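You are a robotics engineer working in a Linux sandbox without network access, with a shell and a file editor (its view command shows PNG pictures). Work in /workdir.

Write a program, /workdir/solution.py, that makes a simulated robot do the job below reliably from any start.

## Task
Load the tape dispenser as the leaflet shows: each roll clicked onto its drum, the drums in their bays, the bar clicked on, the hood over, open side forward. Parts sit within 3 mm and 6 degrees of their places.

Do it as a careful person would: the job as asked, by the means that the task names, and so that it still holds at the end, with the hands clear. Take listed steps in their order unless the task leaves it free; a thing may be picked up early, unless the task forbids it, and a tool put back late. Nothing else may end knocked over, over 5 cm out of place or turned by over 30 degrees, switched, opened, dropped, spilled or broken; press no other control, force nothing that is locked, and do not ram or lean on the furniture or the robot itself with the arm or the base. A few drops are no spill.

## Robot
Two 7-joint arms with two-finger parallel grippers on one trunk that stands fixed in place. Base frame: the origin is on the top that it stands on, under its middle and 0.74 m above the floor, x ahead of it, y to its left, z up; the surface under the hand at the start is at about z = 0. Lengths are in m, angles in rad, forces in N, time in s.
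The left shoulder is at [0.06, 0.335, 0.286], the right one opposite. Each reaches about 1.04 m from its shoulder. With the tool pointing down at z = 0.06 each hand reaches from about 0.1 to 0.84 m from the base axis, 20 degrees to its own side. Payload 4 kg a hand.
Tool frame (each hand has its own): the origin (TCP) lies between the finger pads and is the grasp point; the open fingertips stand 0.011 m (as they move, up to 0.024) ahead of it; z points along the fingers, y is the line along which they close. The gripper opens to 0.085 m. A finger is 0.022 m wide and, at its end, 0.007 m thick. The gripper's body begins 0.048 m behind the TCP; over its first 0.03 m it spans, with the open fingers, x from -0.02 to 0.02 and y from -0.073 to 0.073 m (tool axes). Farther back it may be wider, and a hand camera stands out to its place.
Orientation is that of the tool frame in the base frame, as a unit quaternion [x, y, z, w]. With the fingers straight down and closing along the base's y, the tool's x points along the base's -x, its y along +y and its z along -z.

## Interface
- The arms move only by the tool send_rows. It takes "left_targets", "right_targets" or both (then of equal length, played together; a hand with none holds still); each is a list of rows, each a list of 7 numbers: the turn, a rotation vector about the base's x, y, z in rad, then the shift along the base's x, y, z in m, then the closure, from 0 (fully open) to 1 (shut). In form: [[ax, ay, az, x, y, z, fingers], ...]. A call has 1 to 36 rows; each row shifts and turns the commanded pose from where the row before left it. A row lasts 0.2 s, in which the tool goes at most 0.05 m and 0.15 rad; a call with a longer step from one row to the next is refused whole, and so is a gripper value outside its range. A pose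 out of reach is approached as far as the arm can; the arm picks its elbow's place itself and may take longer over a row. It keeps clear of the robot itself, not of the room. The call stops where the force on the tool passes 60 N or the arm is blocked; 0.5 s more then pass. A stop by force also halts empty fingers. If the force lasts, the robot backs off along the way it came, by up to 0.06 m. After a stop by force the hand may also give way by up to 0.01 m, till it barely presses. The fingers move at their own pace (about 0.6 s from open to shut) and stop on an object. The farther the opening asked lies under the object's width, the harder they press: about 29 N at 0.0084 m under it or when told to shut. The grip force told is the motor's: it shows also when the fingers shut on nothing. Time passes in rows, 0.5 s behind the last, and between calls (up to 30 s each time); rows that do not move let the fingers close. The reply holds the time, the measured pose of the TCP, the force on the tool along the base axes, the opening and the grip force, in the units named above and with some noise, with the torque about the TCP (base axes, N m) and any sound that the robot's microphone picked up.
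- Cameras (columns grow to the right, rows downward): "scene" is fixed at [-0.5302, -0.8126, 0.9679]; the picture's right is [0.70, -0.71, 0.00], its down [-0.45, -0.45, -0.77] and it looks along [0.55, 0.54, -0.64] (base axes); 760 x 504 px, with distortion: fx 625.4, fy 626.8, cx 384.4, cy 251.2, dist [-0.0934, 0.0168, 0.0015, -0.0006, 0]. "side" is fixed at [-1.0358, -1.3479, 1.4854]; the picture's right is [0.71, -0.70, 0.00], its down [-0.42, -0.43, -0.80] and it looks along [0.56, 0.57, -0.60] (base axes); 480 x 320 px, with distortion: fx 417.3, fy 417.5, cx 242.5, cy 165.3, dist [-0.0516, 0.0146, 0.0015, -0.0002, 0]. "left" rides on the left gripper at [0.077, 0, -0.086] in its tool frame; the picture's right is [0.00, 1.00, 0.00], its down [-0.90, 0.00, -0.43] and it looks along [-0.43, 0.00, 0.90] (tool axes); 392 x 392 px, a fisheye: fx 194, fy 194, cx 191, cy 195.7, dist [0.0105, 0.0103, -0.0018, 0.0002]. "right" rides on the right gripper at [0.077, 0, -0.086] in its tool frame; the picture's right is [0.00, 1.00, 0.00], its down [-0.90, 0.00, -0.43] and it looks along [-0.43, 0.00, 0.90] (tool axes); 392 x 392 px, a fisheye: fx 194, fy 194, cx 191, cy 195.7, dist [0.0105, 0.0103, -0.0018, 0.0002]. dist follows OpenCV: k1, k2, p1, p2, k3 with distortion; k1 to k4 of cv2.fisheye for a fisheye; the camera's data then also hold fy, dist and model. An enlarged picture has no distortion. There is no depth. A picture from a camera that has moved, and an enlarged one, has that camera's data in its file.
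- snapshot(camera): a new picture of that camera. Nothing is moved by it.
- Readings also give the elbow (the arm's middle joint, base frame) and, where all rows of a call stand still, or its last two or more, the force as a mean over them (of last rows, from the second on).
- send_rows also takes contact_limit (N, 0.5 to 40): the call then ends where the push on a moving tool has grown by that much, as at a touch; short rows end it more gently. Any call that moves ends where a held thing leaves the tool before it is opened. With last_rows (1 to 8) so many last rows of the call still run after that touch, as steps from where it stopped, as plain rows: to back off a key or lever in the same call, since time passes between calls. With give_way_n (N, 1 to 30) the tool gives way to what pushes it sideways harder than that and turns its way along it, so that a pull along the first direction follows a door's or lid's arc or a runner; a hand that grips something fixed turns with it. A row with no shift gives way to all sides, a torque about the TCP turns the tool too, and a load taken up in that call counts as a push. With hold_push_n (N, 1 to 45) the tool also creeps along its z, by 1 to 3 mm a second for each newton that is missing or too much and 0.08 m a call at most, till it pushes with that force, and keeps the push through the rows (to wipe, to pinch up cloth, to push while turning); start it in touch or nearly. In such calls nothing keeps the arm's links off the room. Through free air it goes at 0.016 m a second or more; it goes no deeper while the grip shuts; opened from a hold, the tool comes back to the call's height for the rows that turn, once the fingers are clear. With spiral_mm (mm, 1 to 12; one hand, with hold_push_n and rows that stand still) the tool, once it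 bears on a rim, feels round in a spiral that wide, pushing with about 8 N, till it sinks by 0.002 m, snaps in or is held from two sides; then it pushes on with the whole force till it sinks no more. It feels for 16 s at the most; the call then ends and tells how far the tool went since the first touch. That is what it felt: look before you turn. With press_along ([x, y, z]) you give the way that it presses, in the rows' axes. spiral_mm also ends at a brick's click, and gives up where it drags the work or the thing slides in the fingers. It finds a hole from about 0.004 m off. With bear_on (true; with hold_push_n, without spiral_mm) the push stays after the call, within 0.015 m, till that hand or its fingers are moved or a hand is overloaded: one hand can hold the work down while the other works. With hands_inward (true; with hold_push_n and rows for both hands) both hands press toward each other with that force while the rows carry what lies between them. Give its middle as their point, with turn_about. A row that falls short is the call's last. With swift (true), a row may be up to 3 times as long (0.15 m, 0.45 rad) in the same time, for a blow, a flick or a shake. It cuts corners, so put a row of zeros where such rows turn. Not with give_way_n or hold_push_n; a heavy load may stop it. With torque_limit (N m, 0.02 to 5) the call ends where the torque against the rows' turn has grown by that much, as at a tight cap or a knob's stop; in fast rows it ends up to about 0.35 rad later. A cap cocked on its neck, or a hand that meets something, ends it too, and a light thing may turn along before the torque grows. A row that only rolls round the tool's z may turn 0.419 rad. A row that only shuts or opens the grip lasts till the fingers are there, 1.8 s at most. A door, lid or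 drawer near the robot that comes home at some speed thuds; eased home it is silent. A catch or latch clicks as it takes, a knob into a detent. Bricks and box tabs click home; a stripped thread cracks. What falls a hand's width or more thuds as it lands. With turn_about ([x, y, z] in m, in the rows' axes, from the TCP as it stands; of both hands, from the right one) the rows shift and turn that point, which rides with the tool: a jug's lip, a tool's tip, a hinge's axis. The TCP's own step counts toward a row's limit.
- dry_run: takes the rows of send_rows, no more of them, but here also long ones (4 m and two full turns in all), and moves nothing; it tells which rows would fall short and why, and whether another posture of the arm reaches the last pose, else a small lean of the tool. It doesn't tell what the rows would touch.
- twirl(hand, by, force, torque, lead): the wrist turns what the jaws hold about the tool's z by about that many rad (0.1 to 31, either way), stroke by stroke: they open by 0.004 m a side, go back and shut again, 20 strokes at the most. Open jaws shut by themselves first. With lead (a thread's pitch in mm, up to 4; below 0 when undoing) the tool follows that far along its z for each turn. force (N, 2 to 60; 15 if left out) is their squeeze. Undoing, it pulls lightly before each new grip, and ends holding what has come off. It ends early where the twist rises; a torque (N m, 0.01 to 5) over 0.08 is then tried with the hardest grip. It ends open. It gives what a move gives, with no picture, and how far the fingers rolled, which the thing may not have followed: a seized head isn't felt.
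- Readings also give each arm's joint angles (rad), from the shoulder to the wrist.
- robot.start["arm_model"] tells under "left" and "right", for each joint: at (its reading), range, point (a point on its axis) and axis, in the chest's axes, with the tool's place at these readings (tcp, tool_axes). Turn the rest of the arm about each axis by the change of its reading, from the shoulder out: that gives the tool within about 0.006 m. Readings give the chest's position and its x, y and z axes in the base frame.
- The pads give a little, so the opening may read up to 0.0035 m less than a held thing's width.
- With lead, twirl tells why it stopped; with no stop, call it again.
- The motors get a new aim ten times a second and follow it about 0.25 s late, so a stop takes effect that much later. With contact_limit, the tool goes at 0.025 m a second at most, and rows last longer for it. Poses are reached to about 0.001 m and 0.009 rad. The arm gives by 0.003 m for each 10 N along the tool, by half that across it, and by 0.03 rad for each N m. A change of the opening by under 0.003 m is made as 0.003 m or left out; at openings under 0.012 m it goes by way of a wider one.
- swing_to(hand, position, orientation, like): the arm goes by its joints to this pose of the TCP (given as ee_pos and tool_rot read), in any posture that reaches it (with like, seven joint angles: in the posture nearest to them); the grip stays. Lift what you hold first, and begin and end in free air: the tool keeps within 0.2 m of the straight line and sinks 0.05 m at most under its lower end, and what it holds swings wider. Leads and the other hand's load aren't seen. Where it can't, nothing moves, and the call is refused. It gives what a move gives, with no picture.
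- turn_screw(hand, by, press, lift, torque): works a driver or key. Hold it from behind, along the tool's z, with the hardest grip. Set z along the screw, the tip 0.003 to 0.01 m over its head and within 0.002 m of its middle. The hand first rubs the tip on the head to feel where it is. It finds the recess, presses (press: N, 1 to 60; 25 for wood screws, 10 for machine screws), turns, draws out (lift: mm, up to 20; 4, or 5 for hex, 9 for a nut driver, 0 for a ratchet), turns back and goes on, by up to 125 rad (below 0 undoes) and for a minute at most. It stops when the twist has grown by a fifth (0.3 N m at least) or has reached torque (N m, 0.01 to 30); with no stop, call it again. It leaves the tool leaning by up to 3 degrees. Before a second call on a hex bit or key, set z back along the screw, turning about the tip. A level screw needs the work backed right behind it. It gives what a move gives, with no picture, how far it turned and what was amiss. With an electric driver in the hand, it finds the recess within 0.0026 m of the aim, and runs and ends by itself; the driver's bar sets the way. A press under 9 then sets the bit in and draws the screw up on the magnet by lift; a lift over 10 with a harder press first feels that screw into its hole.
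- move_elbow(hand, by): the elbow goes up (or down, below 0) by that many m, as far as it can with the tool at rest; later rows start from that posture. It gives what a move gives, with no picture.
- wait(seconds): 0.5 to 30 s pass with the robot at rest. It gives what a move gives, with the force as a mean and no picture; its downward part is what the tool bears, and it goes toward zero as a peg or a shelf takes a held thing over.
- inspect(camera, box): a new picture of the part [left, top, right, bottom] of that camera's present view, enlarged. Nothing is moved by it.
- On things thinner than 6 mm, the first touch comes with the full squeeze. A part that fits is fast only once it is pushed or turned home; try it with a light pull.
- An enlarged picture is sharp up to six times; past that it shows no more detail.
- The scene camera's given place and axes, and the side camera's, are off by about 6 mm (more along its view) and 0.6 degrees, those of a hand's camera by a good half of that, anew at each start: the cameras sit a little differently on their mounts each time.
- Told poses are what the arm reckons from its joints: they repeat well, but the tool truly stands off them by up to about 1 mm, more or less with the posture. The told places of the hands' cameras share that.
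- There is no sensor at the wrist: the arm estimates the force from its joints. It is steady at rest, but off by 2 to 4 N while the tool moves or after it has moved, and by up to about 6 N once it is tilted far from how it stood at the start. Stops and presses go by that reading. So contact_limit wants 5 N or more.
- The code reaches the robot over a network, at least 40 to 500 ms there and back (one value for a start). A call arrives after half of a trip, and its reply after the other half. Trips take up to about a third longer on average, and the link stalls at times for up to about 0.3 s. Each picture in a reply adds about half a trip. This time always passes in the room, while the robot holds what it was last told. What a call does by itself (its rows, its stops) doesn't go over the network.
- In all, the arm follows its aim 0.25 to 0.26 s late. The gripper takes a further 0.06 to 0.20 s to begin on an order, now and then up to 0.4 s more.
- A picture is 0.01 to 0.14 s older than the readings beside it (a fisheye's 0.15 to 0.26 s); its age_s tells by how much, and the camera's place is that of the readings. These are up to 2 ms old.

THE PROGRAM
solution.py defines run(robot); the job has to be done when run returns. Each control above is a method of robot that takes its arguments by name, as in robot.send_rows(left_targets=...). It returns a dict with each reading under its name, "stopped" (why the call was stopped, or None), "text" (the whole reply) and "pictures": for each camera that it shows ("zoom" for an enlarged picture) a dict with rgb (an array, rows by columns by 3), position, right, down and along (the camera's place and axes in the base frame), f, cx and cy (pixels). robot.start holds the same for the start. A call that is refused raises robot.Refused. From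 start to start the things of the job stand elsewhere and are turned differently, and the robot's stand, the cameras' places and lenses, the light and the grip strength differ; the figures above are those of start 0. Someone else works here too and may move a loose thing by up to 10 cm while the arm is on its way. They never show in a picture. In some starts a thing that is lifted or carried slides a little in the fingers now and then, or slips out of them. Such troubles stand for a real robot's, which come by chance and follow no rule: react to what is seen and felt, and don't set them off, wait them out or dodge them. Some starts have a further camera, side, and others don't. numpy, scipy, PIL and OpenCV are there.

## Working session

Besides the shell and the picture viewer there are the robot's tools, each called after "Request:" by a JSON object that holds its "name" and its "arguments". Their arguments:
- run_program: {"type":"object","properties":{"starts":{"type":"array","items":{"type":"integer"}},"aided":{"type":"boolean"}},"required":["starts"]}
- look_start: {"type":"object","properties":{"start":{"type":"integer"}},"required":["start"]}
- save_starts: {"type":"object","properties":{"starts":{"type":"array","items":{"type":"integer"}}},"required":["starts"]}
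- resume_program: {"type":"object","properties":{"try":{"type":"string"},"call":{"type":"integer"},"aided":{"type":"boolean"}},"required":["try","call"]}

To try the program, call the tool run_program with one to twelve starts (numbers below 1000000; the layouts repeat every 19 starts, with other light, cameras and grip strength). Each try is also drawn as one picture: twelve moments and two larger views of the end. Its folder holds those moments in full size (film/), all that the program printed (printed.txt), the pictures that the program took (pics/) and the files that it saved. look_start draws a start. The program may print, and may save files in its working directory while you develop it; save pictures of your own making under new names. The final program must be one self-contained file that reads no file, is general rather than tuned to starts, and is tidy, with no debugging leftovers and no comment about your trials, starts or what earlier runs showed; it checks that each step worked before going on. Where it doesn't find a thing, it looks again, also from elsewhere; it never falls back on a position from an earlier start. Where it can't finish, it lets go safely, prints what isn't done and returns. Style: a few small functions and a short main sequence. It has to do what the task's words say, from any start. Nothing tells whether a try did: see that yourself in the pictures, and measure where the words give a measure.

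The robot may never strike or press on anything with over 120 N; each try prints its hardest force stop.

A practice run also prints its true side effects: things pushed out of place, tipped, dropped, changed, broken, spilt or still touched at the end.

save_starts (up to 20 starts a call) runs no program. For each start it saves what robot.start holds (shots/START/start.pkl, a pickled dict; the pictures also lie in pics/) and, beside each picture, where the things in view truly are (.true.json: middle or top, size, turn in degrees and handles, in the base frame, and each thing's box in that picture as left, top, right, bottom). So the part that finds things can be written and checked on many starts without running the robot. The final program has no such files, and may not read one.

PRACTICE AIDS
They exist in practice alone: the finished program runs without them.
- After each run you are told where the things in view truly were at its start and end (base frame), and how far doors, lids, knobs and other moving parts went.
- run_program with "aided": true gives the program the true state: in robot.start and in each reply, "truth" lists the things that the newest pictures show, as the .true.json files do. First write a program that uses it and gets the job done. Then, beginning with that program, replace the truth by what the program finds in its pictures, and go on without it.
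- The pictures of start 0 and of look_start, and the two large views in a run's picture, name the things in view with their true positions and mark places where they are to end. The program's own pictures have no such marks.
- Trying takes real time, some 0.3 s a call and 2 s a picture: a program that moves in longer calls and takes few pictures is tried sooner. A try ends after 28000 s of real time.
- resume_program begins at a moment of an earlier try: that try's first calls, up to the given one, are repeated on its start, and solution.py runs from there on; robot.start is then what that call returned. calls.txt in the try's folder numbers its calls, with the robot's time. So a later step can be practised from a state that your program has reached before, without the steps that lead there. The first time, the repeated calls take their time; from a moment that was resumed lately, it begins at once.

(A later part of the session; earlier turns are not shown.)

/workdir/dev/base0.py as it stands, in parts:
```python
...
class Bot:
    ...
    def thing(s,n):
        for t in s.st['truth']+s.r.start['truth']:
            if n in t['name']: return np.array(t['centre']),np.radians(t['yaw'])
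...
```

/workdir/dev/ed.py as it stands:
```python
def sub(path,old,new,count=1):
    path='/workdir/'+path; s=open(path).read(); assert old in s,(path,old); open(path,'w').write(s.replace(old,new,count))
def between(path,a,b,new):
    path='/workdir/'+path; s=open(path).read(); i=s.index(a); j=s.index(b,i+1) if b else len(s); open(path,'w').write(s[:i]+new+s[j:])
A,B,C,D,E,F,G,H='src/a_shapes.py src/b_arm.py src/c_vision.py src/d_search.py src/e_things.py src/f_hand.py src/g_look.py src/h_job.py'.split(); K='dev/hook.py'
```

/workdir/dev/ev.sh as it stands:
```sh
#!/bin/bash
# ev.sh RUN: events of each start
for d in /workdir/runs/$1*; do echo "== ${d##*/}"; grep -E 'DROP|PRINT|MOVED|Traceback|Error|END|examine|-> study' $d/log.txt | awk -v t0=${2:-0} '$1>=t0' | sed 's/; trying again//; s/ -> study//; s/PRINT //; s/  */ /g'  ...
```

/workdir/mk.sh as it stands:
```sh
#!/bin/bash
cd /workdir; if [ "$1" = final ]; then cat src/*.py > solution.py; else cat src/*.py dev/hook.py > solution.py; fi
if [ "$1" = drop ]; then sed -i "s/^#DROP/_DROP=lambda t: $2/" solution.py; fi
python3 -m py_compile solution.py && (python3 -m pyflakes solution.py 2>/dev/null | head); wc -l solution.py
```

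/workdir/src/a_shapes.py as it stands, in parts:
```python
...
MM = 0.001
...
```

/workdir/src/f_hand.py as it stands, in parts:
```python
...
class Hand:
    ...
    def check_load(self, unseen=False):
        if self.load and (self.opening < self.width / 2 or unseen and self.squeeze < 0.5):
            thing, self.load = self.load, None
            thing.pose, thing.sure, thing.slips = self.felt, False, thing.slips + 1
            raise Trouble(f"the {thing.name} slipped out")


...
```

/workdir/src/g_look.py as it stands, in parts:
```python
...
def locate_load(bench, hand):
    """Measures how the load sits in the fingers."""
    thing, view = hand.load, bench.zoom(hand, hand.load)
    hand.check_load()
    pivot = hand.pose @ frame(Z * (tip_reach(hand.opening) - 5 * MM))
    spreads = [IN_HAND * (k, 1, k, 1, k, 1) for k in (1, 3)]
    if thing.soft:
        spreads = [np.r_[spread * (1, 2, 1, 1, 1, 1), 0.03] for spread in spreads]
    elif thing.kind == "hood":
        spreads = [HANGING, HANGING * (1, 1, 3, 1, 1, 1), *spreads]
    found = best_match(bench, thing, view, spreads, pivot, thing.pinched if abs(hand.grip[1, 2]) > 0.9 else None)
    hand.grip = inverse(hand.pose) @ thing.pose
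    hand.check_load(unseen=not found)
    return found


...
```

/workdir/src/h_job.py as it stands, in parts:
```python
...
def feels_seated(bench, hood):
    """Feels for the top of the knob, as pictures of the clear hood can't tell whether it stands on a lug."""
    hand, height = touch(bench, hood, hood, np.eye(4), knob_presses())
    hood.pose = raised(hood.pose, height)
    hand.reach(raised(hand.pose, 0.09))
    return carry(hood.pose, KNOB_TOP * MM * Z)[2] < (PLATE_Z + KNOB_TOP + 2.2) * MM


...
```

Request:
{"name": "run_program", "arguments": {"starts": [65,47,66,67,68,69,70,71,72,73], "aided": true}}

```text
start 65: the program ran to its end; ended at 751 s after 429 calls; force stops 0; side effects: none; picture: runs/047_start65/film.png
truly, at the start (base frame, m): bench tape dispenser middle [0.321, -0.28, 0.042], turned 176.0 degrees; yellow drum middle [0.396, 0.127, 0.023], turned -90.0 degrees; red drum middle [0.397, 0.025, 0.029], turned -90.0 degrees; blue drum middle [0.397, -0.077, 0.035], turned -90.0 degrees; clear dust hood middle [0.369, -0.561, 0.068], turned -5.0 degrees; narrow tape roll middle [0.121, 0.1, 0.006], turned -51.0 degrees; medium tape roll middle [0.238, -0.073, 0.012], turned 120.0 degrees; wide tape roll middle [0.157, -0.468, 0.018], turned 29.0 degrees; tape rest bar middle [0.172, -0.734, 0.006], turned -130.0 degrees; leaflet middle [0.599, -0.306, 0.133], turned -89.0 degrees; loading board middle [0.397, 0.025, 0.007], turned -90.0 degrees; sealed tape carton middle [0.61, 0.23, 0.055], turned -84.0 degrees
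truly, at the end (base frame, m): bench tape dispenser middle [0.321, -0.28, 0.042], turned 176.0 degrees; yellow drum middle [0.379, -0.3, 0.07], turned -94.0 degrees; red drum middle [0.331, -0.297, 0.07], turned 86.0 degrees; blue drum middle [0.271, -0.293, 0.07], turned -95.0 degrees; clear dust hood middle [0.32, -0.296, 0.082], turned 176.0 degrees; narrow tape roll middle [0.379, -0.3, 0.07], turned -94.0 degrees; medium tape roll middle [0.331, -0.297, 0.07], turned -94.0 degrees; wide tape roll middle [0.271, -0.293, 0.07], turned 85.0 degrees; tape rest bar middle [0.326, -0.21, 0.058], turned -4.0 degrees; leaflet middle [0.599, -0.306, 0.133], turned -89.0 degrees; loading board middle [0.398, 0.024, 0.007], turned -90.0 degrees
troubles 0

start 47: the program ran to its end; ended at 832 s after 477 calls; force stops 0; side effects: none; picture: runs/047_start47/film.png
truly, at the start (base frame, m): bench tape dispenser middle [0.355, 0.132, 0.042], turned 179.0 degrees; yellow drum middle [0.355, 0.492, 0.023], turned -90.0 degrees; red drum middle [0.523, 0.401, 0.025], turned -57.0 degrees; blue drum middle [0.246, 0.343, 0.031], turned -116.0 degrees; clear dust hood middle [0.351, -0.086, 0.068], turned -91.0 degrees; narrow tape roll middle [0.128, 0.521, 0.006], turned -116.0 degrees; medium tape roll middle [0.094, 0.168, 0.012], turned 132.0 degrees; wide tape roll middle [0.126, -0.036, 0.018], turned 99.0 degrees; tape rest bar middle [0.253, -0.294, 0.006], turned -48.0 degrees; leaflet middle [0.598, 0.071, 0.133], turned -90.0 degrees; loading board middle [0.355, 0.39, 0.007], turned -90.0 degrees; sealed tape carton middle [0.61, 0.63, 0.055], turned -84.0 degrees
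truly, at the end (base frame, m): bench tape dispenser middle [0.355, 0.132, 0.042], turned 179.0 degrees; yellow drum middle [0.414, 0.115, 0.07], turned 89.0 degrees; red drum middle [0.366, 0.115, 0.07], turned -91.0 degrees; blue drum middle [0.306, 0.117, 0.07], turned -91.0 degrees; clear dust hood middle [0.355, 0.117, 0.082], turned 179.0 degrees; narrow tape roll middle [0.414, 0.115, 0.07], turned 89.0 degrees; medium tape roll middle [0.366, 0.115, 0.07], turned 89.0 degrees; wide tape roll middle [0.306, 0.117, 0.07], turned 89.0 degrees; tape rest bar middle [0.357, 0.202, 0.058], turned -1.0 degrees; leaflet middle [0.598, 0.071, 0.133], turned -90.0 degrees; loading board middle [0.355, 0.391, 0.007], turned -90.0 degrees
troubles 0

start 66: the program ran to its end; ended at 1233 s after 611 calls; force stops 0; side effects: none; picture: runs/047_start66/film.png
truly, at the start (base frame, m): bench tape dispenser middle [0.355, 0.132, 0.042], turned 179.0 degrees; yellow drum middle [0.355, 0.492, 0.023], turned -90.0 degrees; red drum middle [0.523, 0.401, 0.025], turned -57.0 degrees; blue drum middle [0.246, 0.343, 0.031], turned -116.0 degrees; clear dust hood middle [0.351, -0.086, 0.068], turned -91.0 degrees; narrow tape roll middle [0.128, 0.521, 0.006], turned -116.0 degrees; medium tape roll middle [0.094, 0.168, 0.012], turned 132.0 degrees; wide tape roll middle [0.126, -0.036, 0.018], turned 99.0 degrees; tape rest bar middle [0.253, -0.294, 0.006], turned -48.0 degrees; leaflet middle [0.598, 0.071, 0.133], turned -90.0 degrees; loading board middle [0.355, 0.39, 0.007], turned -90.0 degrees; sealed tape carton middle [0.61, 0.63, 0.055], turned -84.0 degrees
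truly, at the end (base frame, m): bench tape dispenser middle [0.355, 0.132, 0.042], turned 179.0 degrees; yellow drum middle [0.415, 0.114, 0.07], turned -92.0 degrees; red drum middle [0.366, 0.115, 0.07], turned -91.0 degrees; blue drum middle [0.306, 0.117, 0.07], turned -91.0 degrees; clear dust hood middle [0.355, 0.116, 0.082], turned 178.0 degrees; narrow tape roll middle [0.415, 0.114, 0.07], turned 88.0 degrees; medium tape roll middle [0.366, 0.115, 0.07], turned -91.0 degrees; wide tape roll middle [0.306, 0.117, 0.07], turned 89.0 degrees; tape rest bar middle [0.357, 0.202, 0.058], turned -1.0 degrees; leaflet middle [0.598, 0.071, 0.133], turned -90.0 degrees; loading board middle [0.356, 0.39, 0.007], turned -91.0 degrees
412 the 24 mm roll slipped out; trying again
464 the 24 mm roll slipped out; trying again
823 the fingers missed the blue drum; trying again
troubles 3

start 67: the program ran to its end; ended at 762 s after 440 calls; force stops 0; side effects: none; picture: runs/047_start67/film.png
truly, at the start (base frame, m): bench tape dispenser middle [0.245, 0.057, 0.042], turned -53.0 degrees; yellow drum middle [0.42, 0.48, 0.023], turned -89.0 degrees; red drum middle [0.421, 0.378, 0.029], turned -89.0 degrees; blue drum middle [0.422, 0.277, 0.035], turned -89.0 degrees; clear dust hood middle [0.36, -0.2, 0.068], turned 147.0 degrees; narrow tape roll middle [0.108, 0.448, 0.006], turned 174.0 degrees; medium tape roll middle [0.168, 0.317, 0.012], turned -86.0 degrees; wide tape roll middle [0.085, -0.195, 0.018], turned -143.0 degrees; tape rest bar middle [0.328, -0.372, 0.006], turned 26.0 degrees; leaflet middle [0.588, 0.115, 0.133], turned -90.0 degrees; loading board middle [0.421, 0.378, 0.007], turned -89.0 degrees
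truly, at the end (base frame, m): bench tape dispenser middle [0.245, 0.057, 0.042], turned -53.0 degrees; yellow drum middle [0.222, 0.115, 0.07], turned 37.0 degrees; red drum middle [0.251, 0.077, 0.07], turned 38.0 degrees; blue drum middle [0.287, 0.028, 0.07], turned -143.0 degrees; clear dust hood middle [0.258, 0.066, 0.082], turned -52.0 degrees; narrow tape roll middle [0.222, 0.115, 0.07], turned 37.0 degrees; medium tape roll middle [0.251, 0.077, 0.07], turned -142.0 degrees; wide tape roll middle [0.287, 0.028, 0.07], turned 37.0 degrees; tape rest bar middle [0.19, 0.015, 0.058], turned 127.0 degrees; leaflet middle [0.588, 0.115, 0.133], turned -90.0 degrees; loading board middle [0.422, 0.379, 0.007], turned -89.0 degrees
troubles 0

start 68: the program ran to its end; ended at 890 s after 477 calls; force stops 0; side effects: none; picture: runs/047_start68/film.png
truly, at the start (base frame, m): bench tape dispenser middle [0.291, 0.298, 0.042], turned -88.0 degrees; yellow drum middle [0.361, 0.729, 0.023], turned -82.0 degrees; red drum middle [0.376, 0.628, 0.029], turned -82.0 degrees; blue drum middle [0.39, 0.527, 0.035], turned -82.0 degrees; clear dust hood middle [0.435, -0.03, 0.068], turned -13.0 degrees; narrow tape roll middle [0.105, 0.714, 0.006], turned -133.0 degrees; medium tape roll middle [0.158, 0.557, 0.012], turned 46.0 degrees; wide tape roll middle [0.213, 0.069, 0.018], turned 66.0 degrees; tape rest bar middle [0.172, -0.101, 0.006], turned 4.0 degrees; leaflet middle [0.588, 0.33, 0.133], turned -97.0 degrees; loading board middle [0.376, 0.628, 0.007], turned -82.0 degrees
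truly, at the end (base frame, m): bench tape dispenser middle [0.291, 0.298, 0.042], turned -88.0 degrees; yellow drum middle [0.305, 0.358, 0.07], turned 3.0 degrees; red drum middle [0.306, 0.311, 0.07], turned 3.0 degrees; blue drum middle [0.309, 0.251, 0.07], turned 3.0 degrees; clear dust hood middle [0.306, 0.298, 0.082], turned -88.0 degrees; narrow tape roll middle [0.305, 0.358, 0.07], turned -177.0 degrees; medium tape roll middle [0.306, 0.311, 0.07], turned -177.0 degrees; wide tape roll middle [0.309, 0.251, 0.07], turned 3.0 degrees; tape rest bar middle [0.221, 0.295, 0.058], turned -87.0 degrees; leaflet middle [0.588, 0.33, 0.133], turned -97.0 degrees; loading board middle [0.376, 0.628, 0.007], turned -82.0 degrees
782 the hood slipped out; trying again
troubles 1

start 69: the program ran to its end; ended at 925 s after 490 calls; force stops 0; side effects: none; picture: runs/047_start69/film.png
truly, at the start (base frame, m): bench tape dispenser middle [0.219, 0.088, 0.042], turned 173.0 degrees; yellow drum middle [0.364, 0.53, 0.023], turned -92.0 degrees; red drum middle [0.196, 0.55, 0.025], turned -99.0 degrees; blue drum middle [0.356, 0.326, 0.035], turned -92.0 degrees; clear dust hood middle [0.354, -0.144, 0.068], turned -86.0 degrees; narrow tape roll middle [0.213, 0.336, 0.006], turned -139.0 degrees; medium tape roll middle [0.023, 0.19, 0.012], turned -89.0 degrees; wide tape roll middle [0.224, -0.086, 0.018], turned -13.0 degrees; tape rest bar middle [0.211, -0.26, 0.006], turned 66.0 degrees; loading board middle [0.36, 0.428, 0.007], turned -92.0 degrees; leaflet middle [0.577, 0.182, 0.133], turned -96.0 degrees; sealed tape carton middle [0.61, 0.63, 0.055], turned -84.0 degrees
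truly, at the end (base frame, m): bench tape dispenser middle [0.219, 0.088, 0.042], turned 173.0 degrees; yellow drum middle [0.277, 0.064, 0.07], turned -97.0 degrees; red drum middle [0.229, 0.07, 0.07], turned -97.0 degrees; blue drum middle [0.169, 0.078, 0.07], turned 83.0 degrees; clear dust hood middle [0.216, 0.071, 0.082], turned 173.0 degrees; narrow tape roll middle [0.277, 0.064, 0.07], turned -97.0 degrees; medium tape roll middle [0.229, 0.07, 0.07], turned -97.0 degrees; wide tape roll middle [0.169, 0.078, 0.07], turned 83.0 degrees; tape rest bar middle [0.228, 0.157, 0.058], turned -7.0 degrees; loading board middle [0.36, 0.426, 0.007], turned -93.0 degrees; leaflet middle [0.577, 0.182, 0.133], turned -96.0 degrees
378 the red drum isn't where it was; trying again
troubles 1

start 70: the program ran to its end; ended at 862 s after 442 calls; force stops 0; side effects: none; picture: runs/047_start70/film.png
truly, at the start (base frame, m): bench tape dispenser middle [0.225, 0.008, 0.042], turned 8.0 degrees; yellow drum middle [0.37, 0.411, 0.023], turned -93.0 degrees; red drum middle [0.406, 0.057, 0.025], turned 16.0 degrees; blue drum middle [0.358, 0.207, 0.035], turned -93.0 degrees; clear dust hood middle [0.448, -0.298, 0.068], turned -86.0 degrees; narrow tape roll middle [0.199, 0.349, 0.006], turned 144.0 degrees; medium tape roll middle [0.12, 0.185, 0.012], turned -64.0 degrees; wide tape roll middle [0.321, -0.264, 0.018], turned -95.0 degrees; tape rest bar middle [0.211, -0.413, 0.006], turned 121.0 degrees; leaflet middle [0.603, 0.036, 0.133], turned -87.0 degrees; loading board middle [0.364, 0.309, 0.007], turned -93.0 degrees
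truly, at the end (base frame, m): bench tape dispenser middle [0.225, 0.009, 0.042], turned 8.0 degrees; yellow drum middle [0.163, 0.016, 0.07], turned -82.0 degrees; red drum middle [0.211, 0.022, 0.07], turned -82.0 degrees; blue drum middle [0.27, 0.031, 0.07], turned -82.0 degrees; clear dust hood middle [0.224, 0.025, 0.082], turned 8.0 degrees; narrow tape roll middle [0.163, 0.016, 0.07], turned 98.0 degrees; medium tape roll middle [0.211, 0.022, 0.07], turned 98.0 degrees; wide tape roll middle [0.27, 0.031, 0.07], turned -82.0 degrees; tape rest bar middle [0.234, -0.061, 0.058], turned -172.0 degrees; loading board middle [0.363, 0.309, 0.007], turned -93.0 degrees; leaflet middle [0.603, 0.036, 0.133], turned -87.0 degrees
troubles 0

start 71: the program ran to its end; ended at 763 s after 434 calls; force stops 0; side effects: none; picture: runs/047_start71/film.png
truly, at the start (base frame, m): bench tape dispenser middle [0.37, -0.01, 0.042], turned -86.0 degrees; yellow drum middle [0.377, 0.415, 0.023], turned -82.0 degrees; red drum middle [0.391, 0.314, 0.029], turned -82.0 degrees; blue drum middle [0.214, 0.11, 0.031], turned -118.0 degrees; clear dust hood middle [0.419, -0.241, 0.068], turned 96.0 degrees; narrow tape roll middle [0.19, 0.393, 0.006], turned -79.0 degrees; medium tape roll middle [0.014, 0.199, 0.012], turned -1.0 degrees; wide tape roll middle [0.181, -0.051, 0.018], turned 49.0 degrees; tape rest bar middle [0.267, -0.501, 0.006], turned 93.0 degrees; leaflet middle [0.603, -0.012, 0.133], turned -88.0 degrees; loading board middle [0.391, 0.314, 0.007], turned -82.0 degrees
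truly, at the end (base frame, m): bench tape dispenser middle [0.37, -0.01, 0.042], turned -86.0 degrees; yellow drum middle [0.382, 0.051, 0.07], turned 4.0 degrees; red drum middle [0.386, 0.004, 0.07], turned 4.0 degrees; blue drum middle [0.39, -0.056, 0.07], turned -176.0 degrees; clear dust hood middle [0.387, -0.008, 0.082], turned -86.0 degrees; narrow tape roll middle [0.382, 0.051, 0.07], turned 4.0 degrees; medium tape roll middle [0.386, 0.004, 0.07], turned -176.0 degrees; wide tape roll middle [0.39, -0.056, 0.07], turned -176.0 degrees; tape rest bar middle [0.3, -0.015, 0.058], turned 94.0 degrees; leaflet middle [0.603, -0.012, 0.133], turned -88.0 degrees; loading board middle [0.392, 0.314, 0.007], turned -82.0 degrees
troubles 0

start 72: the program ran to its end; ended at 901 s after 503 calls; force stops 0; side effects: none; picture: runs/047_start72/film.png
truly, at the start (base frame, m): bench tape dispenser middle [0.297, 0.162, 0.042], turned 130.0 degrees; yellow drum middle [0.445, 0.385, 0.019], turned -82.0 degrees; red drum middle [0.579, 0.287, 0.029], turned -138.0 degrees; blue drum middle [0.503, 0.219, 0.035], turned -138.0 degrees; clear dust hood middle [0.11, -0.069, 0.068], turned 49.0 degrees; narrow tape roll middle [0.468, 0.575, 0.006], turned -109.0 degrees; medium tape roll middle [0.291, 0.423, 0.012], turned 114.0 degrees; wide tape roll middle [0.039, 0.142, 0.018], turned 64.0 degrees; tape rest bar middle [0.023, -0.164, 0.006], turned 140.0 degrees; leaflet middle [0.4, -0.093, 0.133], turned -135.0 degrees; loading board middle [0.579, 0.287, 0.007], turned -138.0 degrees
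truly, at the end (base frame, m): bench tape dispenser middle [0.297, 0.162, 0.042], turned 130.0 degrees; yellow drum middle [0.322, 0.106, 0.07], turned 40.0 degrees; red drum middle [0.292, 0.143, 0.07], turned -140.0 degrees; blue drum middle [0.254, 0.188, 0.07], turned 40.0 degrees; clear dust hood middle [0.284, 0.152, 0.082], turned 129.0 degrees; narrow tape roll middle [0.322, 0.106, 0.07], turned 40.0 degrees; medium tape roll middle [0.292, 0.143, 0.07], turned 40.0 degrees; wide tape roll middle [0.254, 0.188, 0.07], turned -140.0 degrees; tape rest bar middle [0.351, 0.207, 0.058], turned -50.0 degrees; leaflet middle [0.4, -0.093, 0.133], turned -135.0 degrees; loading board middle [0.58, 0.287, 0.007], turned -138.0 degrees
190 the yellow drum slipped out; trying again
troubles 1

start 73: the program ran to its end; ended at 865 s after 463 calls; force stops 0; side effects: none; picture: runs/047_start73/film.png
truly, at the start (base frame, m): bench tape dispenser middle [0.298, -0.282, 0.042], turned 28.0 degrees; yellow drum middle [0.35, 0.165, 0.023], turned -89.0 degrees; red drum middle [0.351, 0.063, 0.029], turned -89.0 degrees; blue drum middle [0.478, 0.052, 0.031], turned -55.0 degrees; clear dust hood middle [0.351, -0.492, 0.068], turned -8.0 degrees; narrow tape roll middle [0.187, 0.093, 0.006], turned -23.0 degrees; medium tape roll middle [0.181, -0.043, 0.012], turned -176.0 degrees; wide tape roll middle [0.155, -0.557, 0.018], turned 163.0 degrees; tape rest bar middle [0.32, -0.741, 0.006], turned -112.0 degrees; leaflet middle [0.594, -0.228, 0.133], turned -86.0 degrees; loading board middle [0.351, 0.063, 0.007], turned -89.0 degrees; sealed tape carton middle [0.61, 0.28, 0.055], turned -84.0 degrees
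truly, at the end (base frame, m): bench tape dispenser middle [0.298, -0.282, 0.042], turned 28.0 degrees; yellow drum middle [0.237, -0.295, 0.07], turned -62.0 degrees; red drum middle [0.28, -0.274, 0.07], turned -62.0 degrees; blue drum middle [0.333, -0.245, 0.07], turned 118.0 degrees; clear dust hood middle [0.291, -0.268, 0.082], turned 28.0 degrees; narrow tape roll middle [0.237, -0.295, 0.07], turned 118.0 degrees; medium tape roll middle [0.28, -0.274, 0.07], turned -62.0 degrees; wide tape roll middle [0.333, -0.245, 0.07], turned 118.0 degrees; tape rest bar middle [0.33, -0.344, 0.058], turned 28.0 degrees; leaflet middle [0.594, -0.228, 0.133], turned -86.0 degrees; loading board middle [0.351, 0.063, 0.007], turned -89.0 degrees
troubles 0
```

```bash
cd /workdir; ls runs/047_start65 | grep -v '^f[0-9]'; for d in runs/047*; do echo "${d##*/} $(grep -E -- '-> feels|offsets hood [0-9]\.' $d/log.txt | cut -c9-50 | tr '\n' ' ') $(grep -c 'sink False' $d/log.txt) $(grep END $d/log.txt)"; done; dev/ev.sh 047_start66
```

```text
calls.txt
film
film.png
fits.pkl
log.txt
pics
printed.txt
solution.py
state.pkl
047_start47   offsets hood 1.5 -1.1 1.0  -> feels_seated True top -0.7  0   832.0 END cpu 124.850874679
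047_start65   offsets hood 0.5 -1.6 0.8  -> feels_seated True top -0.5  0   750.6 END cpu 118.684864802
047_start66   offsets hood 0.4 -2.1 0.5  -> feels_seated True top -0.8  0  1232.7 END cpu 178.511928802
047_start67   offsets hood 1.0 -2.5 0.6  -> feels_seated True top -0.5  1   761.5 END cpu 111.195507323
047_start68   offsets hood 0.4 -2.2 0.6  -> feels_seated True top -0.8  0   890.1 END cpu 124.731120905
047_start69   offsets hood 0.8 -1.6 1.1  -> feels_seated True top 0.1  0   925.4 END cpu 128.034566384
047_start70   offsets hood 1.0 -0.9 0.7  -> feels_seated True top -0.3  0   861.7 END cpu 113.238356278
047_start71   offsets hood 0.8 -3.4 0.8  -> feels_seated True top -1.1  0   763.0 END cpu 128.858434499
047_start72   offsets hood 1.6 0.7 1.5  -> feels_seated True top -0.4  0   900.8 END cpu 136.416495882
047_start73   offsets hood 0.4 -2.0 0.5  -> feels_seated True top -0.6  1   865.3 END cpu 134.32717446
== 047_start66

 411.5 the 24 mm roll slipped out T
 463.7 the 24 mm roll slipped out F
 510.5 examine 24 mm roll [0.05 0.44 0.09] F
 530.6 examine 24 mm roll [-0.03 0.43 0.05] F
 555.7 examine 24 mm roll [0.04 0.24 0.06] F
 627.2 examine 24 mm roll [0.37 0.48 0.03] T
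 823.0 the fingers missed the blue drum F
 855.1 examine blue drum [0.23 0.41 0.03] T
 1232.7 END cpu 178.511928802
```

View /workdir/runs/047_start68/film.png

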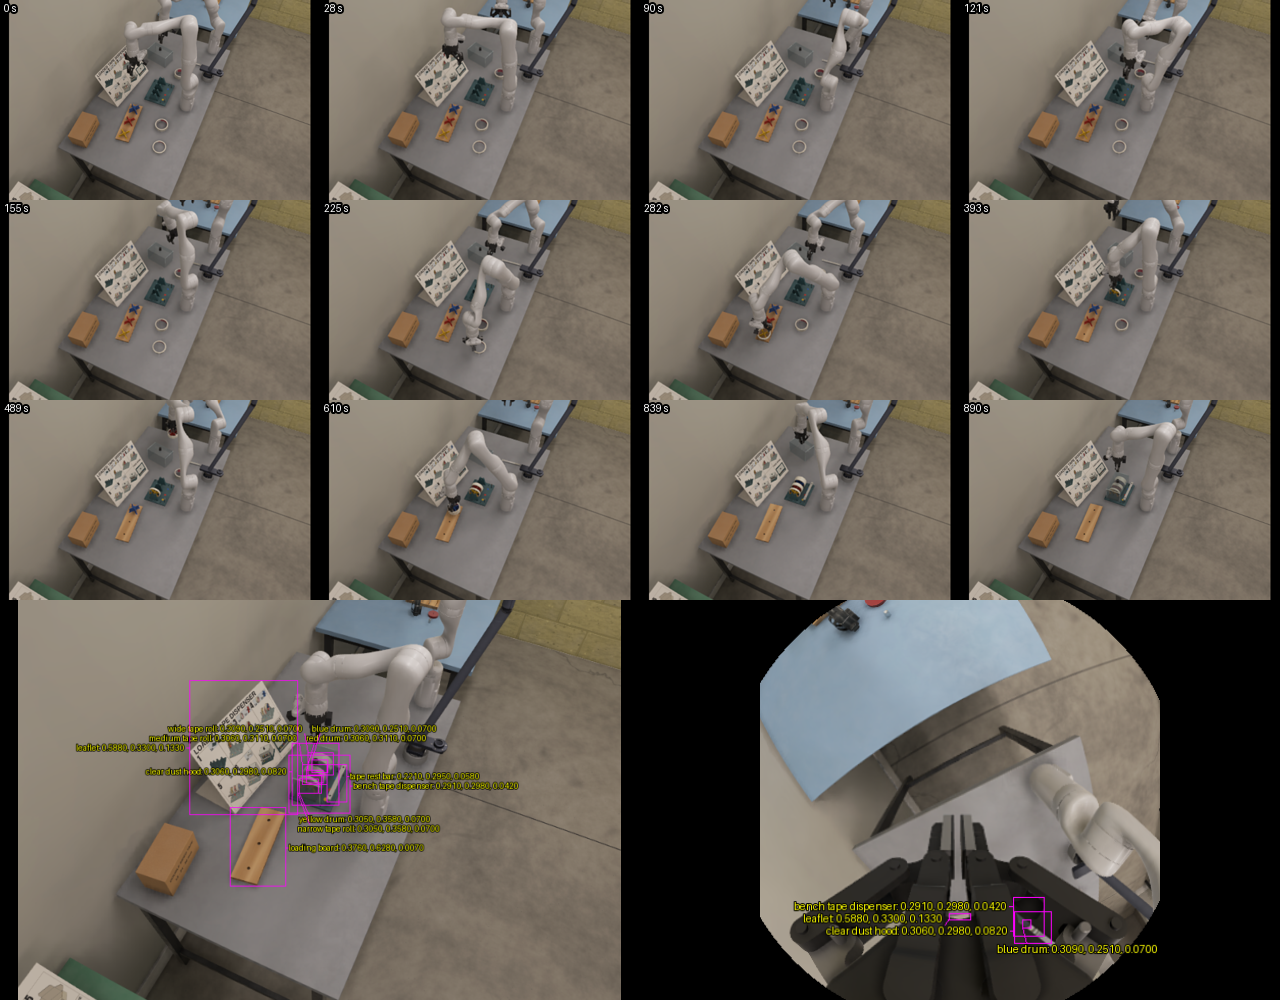

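```bash
cd /workdir; awk '$1>=380 && $1<=512' runs/047_start66/log.txt | cut -c1-165; echo ...; awk '$1>=800 && $1<=830' runs/047_start66/log.txt | cut -c1-165
```

```text
  382.6 travel left [ 1.07  0.31  0.    2.21 -0.16  1.14 -0.18] [0.1  0.16 0.17] 30deg
  392.8   fit#69 24 mm roll l1 share 0.89 d [0.27 0.6  0.05] 0.3deg err [ 0.06 -0.13  0.39] tilt 0.4/0 yaw 0.0/132.0 0.1s
  395.2   fit#70 24 mm roll l1 share 0.89 d [-0.39  0.05  0.35] 0.2deg err [-0.32 -0.08  0.74] tilt 0.2/0 yaw -0.0/132.0 0.1s
  398.2   hold off [-0.99 -0.59 -0.49] [ 1.03  0.68 -0.06  2.31 -0.19  0.67 -0.12]
  399.4   grip 56.00 56.8/0.0
  403.5 put 24 mm roll left
  403.5 travel left [-0.51  0.62 -0.    1.59 -0.01  1.45 -0.01] [0.36 0.49 0.17] 30deg
  411.5 locate_load 56.8 0.0
  411.5   fit#71 24 mm roll l1 share 0.18 d [0.42 0.63 1.05] 7.6deg err [260.99 322.92 136.3 ] tilt 7.2/0 yaw 75.5/132.0 0.1s
  411.5   fit#72 24 mm roll l1 share 0.21 d [  2.81   2.53 -10.07] 26.7deg err [263.37 324.82 125.18] tilt 26.3/0 yaw 78.9/132.0 0.1s
  411.5 PRINT the 24 mm roll slipped out; trying again
  411.5 find 24 mm roll
  411.5 study 24 mm roll [0.09 0.17 0.01]
  411.5 travel right [ 1.43  0.4   0.    1.74 -0.    1.01  0.45] [0.12 0.1  0.2 ] 0deg
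  418.2 judge 
  418.2   fit#73 24 mm roll r1 share 0.89 d [ 0.84 -0.54  0.95] 0.6deg err [-0.48 -0.62  1.69] tilt 0.4/0 yaw -0.0/132.0 0.1s
  418.2  -> judge 0.89 0.89
  418.2  -> study True
  418.2   offsets 24 mm roll 415.1 -33.4 0.7
  418.2 pick 24 mm roll
  422.1 travel left [ 1.08  0.3   0.    2.2  -0.15  1.14 -0.2 ] [0.1  0.16 0.17] 30deg
  434.5   fit#74 24 mm roll l1 share 0.86 d [ 0.12  0.14 -0.88] 0.8deg err [-0.37 -0.48  0.81] tilt 0.4/0 yaw 0.2/132.0 0.1s
  437.1   fit#75 24 mm roll l1 share 0.89 d [0.1  0.27 0.22] 0.5deg err [-0.26 -0.21  1.03] tilt 0.1/0 yaw 0.7/132.0 0.1s
  440.5   hold off [-0.2   0.16 -0.48] [ 1.03  0.68 -0.06  2.31 -0.19  0.67 -0.13]
  441.8   grip 56.00 56.8/0.2
  445.9 put 24 mm roll left
  445.9 travel left [-0.51  0.63 -0.    1.59 -0.01  1.45 -0.02] [0.36 0.49 0.17] 30deg
  454.0 locate_load 56.8 0.1
  454.0   fit#76 24 mm roll l1 share 0.86 d [-0.27 -1.11  0.34] 0.8deg err [-0.07 -1.52  0.38] tilt 0.5/1 yaw 75.4/-153.0 0.1s
  454.0   fit#77 red drum l1 share 0.83 d [ 0.05  0.32 -0.8 ] 0.0deg err [ 0.31 -1.44  1.26] tilt 0.3/0 yaw 75.2/-60.0 0.1s
  455.9 sink off [-0.33 -0.21 85.2 ] [ 0.04 -0.06  0.12]
  463.7  -> sink True off [-0.53 -0.31 -2.9 ] [ 0.04 -0.06  0.12] F [1.0, 1.2, 2.8]
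  463.7 locate_load 56.8 0.0
  463.7   fit#78 24 mm roll l1 share 0.19 d [-0.45 -1.02  2.84] 0.8deg err [-8.57  6.29 21.19] tilt 0.8/21 yaw 75.3/-155.0 0.1s
  463.7   fit#79 24 mm roll l1 share 0.16 d [0.49 0.15 9.5 ] 10.4deg err [-7.63  7.46 27.86] tilt 10.1/21 yaw 75.8/-155.0 0.1s
  463.7 PRINT the 24 mm roll slipped out; trying again
  466.6 find 24 mm roll
  466.6 study 24 mm roll [0.09 0.17 0.01]
  466.6 travel right [ 1.43  0.4   0.    1.74 -0.    1.01  0.45] [0.12 0.1  0.2 ] 0deg
  472.7 judge 
  472.7   fit#80 24 mm roll r1 share 0.02 d [-10.16 -10.13  -0.24] 0.9deg err [-278.42 -325.34  -28.21] tilt 0.9/21 yaw 0.7/-155.0 0.1s
  472.7  -> judge 0.02 0.02
  472.7 travel left [ 0.35  0.38 -0.    2.14 -0.24  1.33  0.42] [0.17 0.21 0.19] 42deg
  480.1 judge 
  480.1   fit#81 24 mm roll l2 share 0.03 d [-10.6   -7.39   1.44] 1.1deg err [-278.87 -322.6   -26.53] tilt 1.0/21 yaw 0.7/-155.0 0.1s
  480.1  -> judge 0.03 0.03
  480.1  -> study False
  480.1 travel right [ 1.43  0.32  0.    1.58 -0.    1.24  0.45] [0.12 0.1  0.27] 0deg
  486.7 travel left [ 0.3   0.38 -0.    1.89 -0.2   1.58  0.4 ] [0.23 0.21 0.24] 42deg
  492.5 travel left [ 1.32  0.59 -0.    1.5   0.05  1.78  0.51] [0.15 0.04 0.25] 42deg
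  500.4 travel left [-1.03  0.24 -0.    1.82 -0.25  1.77 -2.03] [0.22 0.45 0.32] 42deg
  510.5   cands [(0.067, 0.05, 0.44), (0.063, -0.04, 0.43), (0.058, 0.03, 0.23), (0.053, 0.02, 0.2)] 1.0s
  510.5 examine 24 mm roll [0.05 0.44 0.09]
  510.5 travel left [-1.23  0.09 -0.    2.05 -0.06  1.39 -1.88] [0.14 0.5  0.25] 22deg
...
  800.1   width right 20.4/39.0 -> 33.5/0.0
  803.6   fit#145 loaded red drum r1 share 0.63 d [-0.59 -0.28 -0.71] 1.5deg err [-0.65 -0.27  0.13] tilt 89.6/90 yaw 89.1/-91.0 0.1s
  803.6   fit#146 loaded red drum r1 share 0.64 d [-0.68 -0.3  -0.87] 6.5deg err [-0.74 -0.29 -0.03] tilt 89.5/90 yaw 89.2/-91.0 0.1s
  803.6   fit#147 loaded red drum r1 share 0.64 d [-0.68 -0.28 -0.88] 6.6deg err [-0.74 -0.27 -0.04] tilt 89.5/90 yaw 89.2/-91.0 0.1s
  803.6   fit#148 loaded red drum r1 share 0.64 d [-0.66 -0.28 -0.88] 6.6deg err [-0.72 -0.27 -0.04] tilt 89.5/90 yaw 89.1/-91.0 0.1s
  803.6   offsets loaded red drum 0.7 -0.7 0.4
  803.6   offsets blue drum 121.7 -4.5 0.2
  803.6   offsets blue drum 119.1 -3.9 0.2
  803.6   offsets blue drum 185.3 -3.3 0.2
  803.6   offsets blue drum 185.3 -3.3 0.2
  803.6 pick blue drum
  809.2 travel left [-0.07  0.07 -0.    2.18 -0.01  1.15 -0.  ] [0.25 0.34 0.21] 15deg
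  814.8   fit#149 blue drum l1 share 0.91 d [-1.47  1.1   0.49] 0.2deg err [ 0.12 -1.8   1.79] tilt 0.5/0 yaw 19.5/-116.0 0.1s
  817.5   fit#150 blue drum l1 share 0.87 d [ 0.18  0.41 -0.25] 0.1deg err [ 0.3  -1.38  1.54] tilt 0.4/0 yaw 19.6/-116.0 0.1s
  820.5   hold off [-0.15  0.27 -0.56] [-0.08  0.4  -0.    2.39 -0.01  0.62  0.  ]
  821.6   width left 27.6/0.1 -> 0.0/31.3
  823.0   width left 0.0/31.3 -> 27.9/0.0
  823.0 PRINT the fingers missed the blue drum; trying again
  825.6 find blue drum
  825.6 study blue drum [0.25 0.34 0.03]
  825.6 judge 
  825.6   fit#151 blue drum r2 share 0.08 d [-9.34  6.56  1.85] 22.6deg err [  3.97 -66.83   3.39] tilt 9.4/14 yaw 40.2/-109.0 0.1s
  825.6  -> judge 0.08 0.08
  825.6  -> study False
  825.6 travel left [0.29 0.06 0.   1.96 0.15 1.47 0.26] [0.27 0.31 0.28] 22deg
```

```bash
cd /workdir; python3 - <<'EOF'
exec(open('/workdir/dev/ed.py').read())
sub(H,'KNOB_TOP + 2.2) * MM','KNOB_TOP + 2) * MM')
sub(G,'''    hand.check_load(unseen=not found)
    return found''','''    hand.check_load(unseen=not found)
    hand.felt = thing.pose
    return found''')
EOF
ls runs/*/log.txt | wc -l; for r in 02[6-9] 03 04; do :; done; cat runs/02[6-9]*/log.txt runs/03[39]*/log.txt runs/04[4-7]*/log.txt | grep PRINT | cut -c15- | sed 's/; trying again//; s/yellow\|red\|blue/X/' | sort | uniq -c | sort -rn | head -40; ls -d runs/02[6-9]* runs/03[39]* runs/04[4-7]* | wc -l; grep -l "hood slipped" runs/*/log.txt
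```

```text
99
     20 no way to carry the X drum to its place
     18 the 12 mm roll slipped out
     13 the loaded X drum slipped out
     11 the X drum isn't where it was
      7 no free way for the left arm
      6 the dispenser isn't where it was
      6 the 36 mm roll slipped out
      6 no free way for the right arm
      5 the right hand was held up
      5 the fingers missed the 12 mm roll
      5 the board isn't where it was
      5 the bar slipped out
      5 the X drum slipped out
      4 the 24 mm roll slipped out
      3 the left hand was held up
      3 the hood slipped out
      3 the hood can't be found; beginning the step anew
      3 the 36 mm roll isn't where it was
      2 the fingers missed the bar
      2 the fingers missed the X drum
      2 the fingers missed the 24 mm roll
      2 the X drum wouldn't go into its place; beginning the step anew
      2 the X drum has fallen over; beginning the step anew
      2 the 36 mm roll didn't click; beginning the step anew
      2 no way to carry the bar to its place
      1 the right arm didn't get through
      1 the loaded X drum isn't where it was
      1 the hood isn't where it was
      1 the 24 mm roll isn't where it was
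      1 the 12 mm roll wouldn't go into its place; beginning the step anew
      1 the 12 mm roll isn't where it was
      1 the 12 mm roll can't be found; beginning the step anew
      1 Giving up: the hood can't be found. Not done: the hood.
60
runs/025_start14/log.txt
runs/026_start23/log.txt
runs/027_start30/log.txt
runs/047_start68/log.txt
```

```bash
cd /workdir; for r in 025_start14 026_start23 027_start30 047_start68; do echo "== $r"; grep -B3 -A7 "hood slipped" runs/$r/log.txt | grep -E "pick|put|travel|slipped|fit#|DROP|\!" | cut -c1-150 | head -8; done; grep -l "hood can't be found" runs/*/log.txt; grep -l "has fallen over" runs/*/log.txt
```

```text
== 025_start14
 1157.8   fit#244 dispenser r1 share 0.49 d [0.84 0.5  0.34] 0.3deg err [1.54 0.93 0.52] tilt 0.9/0 yaw -85.8/-86.0 0.1s
 1165.2 DROP hood [ 0.39 -0.01  0.16] 1deg
 1168.0 PRINT the hood slipped out; trying again
 1168.0 travel right [0.61 0.32 0.   1.58 0.   1.24 1.27] [ 0.41 -0.08  0.27] 0deg
 1170.8 travel left [1.62 0.41 0.   1.87 0.7  1.28 0.02] [ 0.23 -0.01  0.24] 42deg
 1177.8 travel left [-0.06  0.27 -0.    2.09 -0.8   1.13 -0.05] [0.36 0.14 0.24] 42deg
 1185.0 travel right [-0.11  0.27 -0.    2.09 -0.78  1.16 -0.02] [ 0.36 -0.16  0.24] 42deg
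== 026_start23
  845.5 put hood right
  845.5 travel right [1.13 0.2  0.   1.73 0.   1.22 2.14] [0.22 0.01 0.28] 0deg
  856.1    ! swing_to stopped (right hand): the held thing left the tool; the commanded pose is now the measured thud stopped (right hand): the held t
  856.1 PRINT the hood slipped out; trying again
  856.1 travel right [0.69 0.39 0.   1.54 0.25 1.51 1.14] [ 0.39 -0.16  0.28] 22deg
  858.1 travel right [-0.63  0.33 -0.    2.   -0.49  1.41  0.27] [ 0.32 -0.34  0.24] 42deg
  862.9 travel left [1.62 0.32 0.01 1.96 0.98 0.88 0.76] [ 0.24 -0.11  0.25] 42deg
  869.1 travel left [ 0.37  0.78 -0.    1.27 -0.63  1.51  0.58] [ 0.44 -0.01  0.21] 42deg
== 027_start30
 1235.0 travel left [ 0.14 -0.1   0.    2.03  0.02  1.22  1.36] [0.31 0.3  0.29] 1deg
 1245.4    ! swing_to stopped (left hand): the held thing left the tool; the commanded pose is now the measured   stopped (left hand): the held thing 
 1245.4 PRINT the hood slipped out; trying again
 1245.4 travel left [-0.57 -0.14 -0.    2.1  -0.    1.18  1.19] [0.26 0.45 0.27] 0deg
 1247.9 travel left [-1.03  0.6  -0.    1.52 -0.25  1.71  0.5 ] [0.29 0.56 0.24] 42deg
 1252.2 travel left [-1.8   0.03 -0.    2.35 -0.63  1.28 -1.11] [0.21 0.48 0.25] 42deg
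 1260.1 travel left [-0.01  0.51  0.    1.45  0.    1.56 -1.88] [0.44 0.33 0.24] 22deg
== 047_start68
  781.5    ! send_rows stopped in row 6 (left hand): the held thing left the tool; the commanded pose is now the   
  781.5 PRINT the hood slipped out; trying again
  781.5 travel left [ 0.79  0.35  0.    1.53  0.    1.25 -0.16] [0.37 0.01 0.27] 0deg
  784.9 travel left [1.51 0.45 0.   1.79 0.74 1.25 0.11] [ 0.28 -0.03  0.24] 42deg
  788.7 travel left [ 0.07  0.51 -0.    1.64 -0.79  1.21 -1.53] [0.49 0.09 0.25] 42deg
  796.2 travel right [-0.15  0.37 -0.    1.93 -0.74  1.22 -0.04] [ 0.41 -0.18  0.24] 42deg
runs/022_start2/log.txt
runs/022_start4/log.txt
runs/025_start14/log.txt
runs/027_start30/log.txt
runs/029_start45/log.txt
runs/033_start47/log.txtgrep: warning: stray \ before !
grep: warning: stray \ before !
grep: warning: stray \ before !
grep: warning: stray \ before !
```

```bash
cd /workdir; for r in 026_start23 027_start30 047_start68; do echo "== $r"; grep -A400 "hood slipped" runs/$r/log.txt | grep -E "fit#[0-9]+ hood" | sed -n '1p;$p' | cut -c1-150; done; grep -E "PRINT" runs/027_start30/log.txt | cut -c1-100; ls runs/027_start30/film; ls -d runs/028* runs/03[0-8]* | tr '\n' ' '
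```

```text
== 026_start23
  891.9   fit#162 hood r3 share 0.74 d [-3.17  1.91 -0.34] 1.0deg err [-0.41  0.42 -0.84] tilt 0.5/0 yaw 128.1/128.0 0.2s
  948.4   fit#188 hood l1 share 0.83 d [0.41 0.77 1.07] 0.9deg err [-0.19  2.08  1.07] tilt 1.4/0 yaw -173.0/-173.0 0.1s
== 027_start30
 1292.0   fit#216 hood r3 share 0.07 d [-0.73  7.27 -4.69] 25.7deg err [-350.47 -273.01   68.81] tilt 19.3/103 yaw 18.5/-97.0 0.2s
 1811.5   fit#425 hood l3 share 0.38 d [-0.1   5.98  3.24] 0.3deg err [-192.34 -778.82    7.74] tilt 76.3/103 yaw -179.9/-97.0 0.1s
== 047_start68
  816.5   fit#138 hood r3 share 0.66 d [-0.3   0.16  0.11] 2.0deg err [ 0.46  1.74 -0.39] tilt 0.7/0 yaw 161.1/-19.0 0.2s
  882.7   fit#169 hood l1 share 0.86 d [-0.22  0.03  0.08] 0.2deg err [ 1.1   0.24 -1.2 ] tilt 0.6/0 yaw -87.6/-88.0 0.1s
  698.2 PRINT the loaded blue drum slipped out; trying again
  775.3 PRINT the loaded blue drum slipped out; trying again
  854.3 PRINT the loaded blue drum slipped out; trying again
 1075.0 PRINT the dispenser isn't where it was; trying again
 1103.3 PRINT the dispenser isn't where it was; trying again
 1131.2 PRINT the dispenser isn't where it was; trying again
 1159.2 PRINT the dispenser isn't where it was; trying again
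 1188.7 PRINT the dispenser isn't where it was; trying again
 1218.2 PRINT the dispenser isn't where it was; trying again
 1245.4 PRINT the hood slipped out; trying again
 1455.4 PRINT the hood can't be found; beginning the step anew
 1559.5 PRINT the hood can't be found; beginning the step anew
 1684.2 PRINT the hood can't be found; beginning the step anew
 1811.5 PRINT Giving up: the hood can't be found. Not done: the hood.
00_0s.png
01_80s.png
02_127s.png
03_215s.png
04_341s.png
05_472s.png
06_737s.png
07_959s.png
08_1188s.png
09_1394s.png
10_1578s.png
11_1812s.png
runs/028_start20 runs/030_start39 runs/031_start26 runs/032_start26 runs/033_start38 runs/033_start40 runs/033_start41 runs/033_start42 runs/033_start43 runs/033_start44 runs/033_start46 runs/033_start47 runs/034_start39 runs/035_start39 runs/036_start39 runs/037_start39 runs/038_start39 
```

```bash
cd /workdir; ./mk.sh
```

```text
2089 solution.py
```

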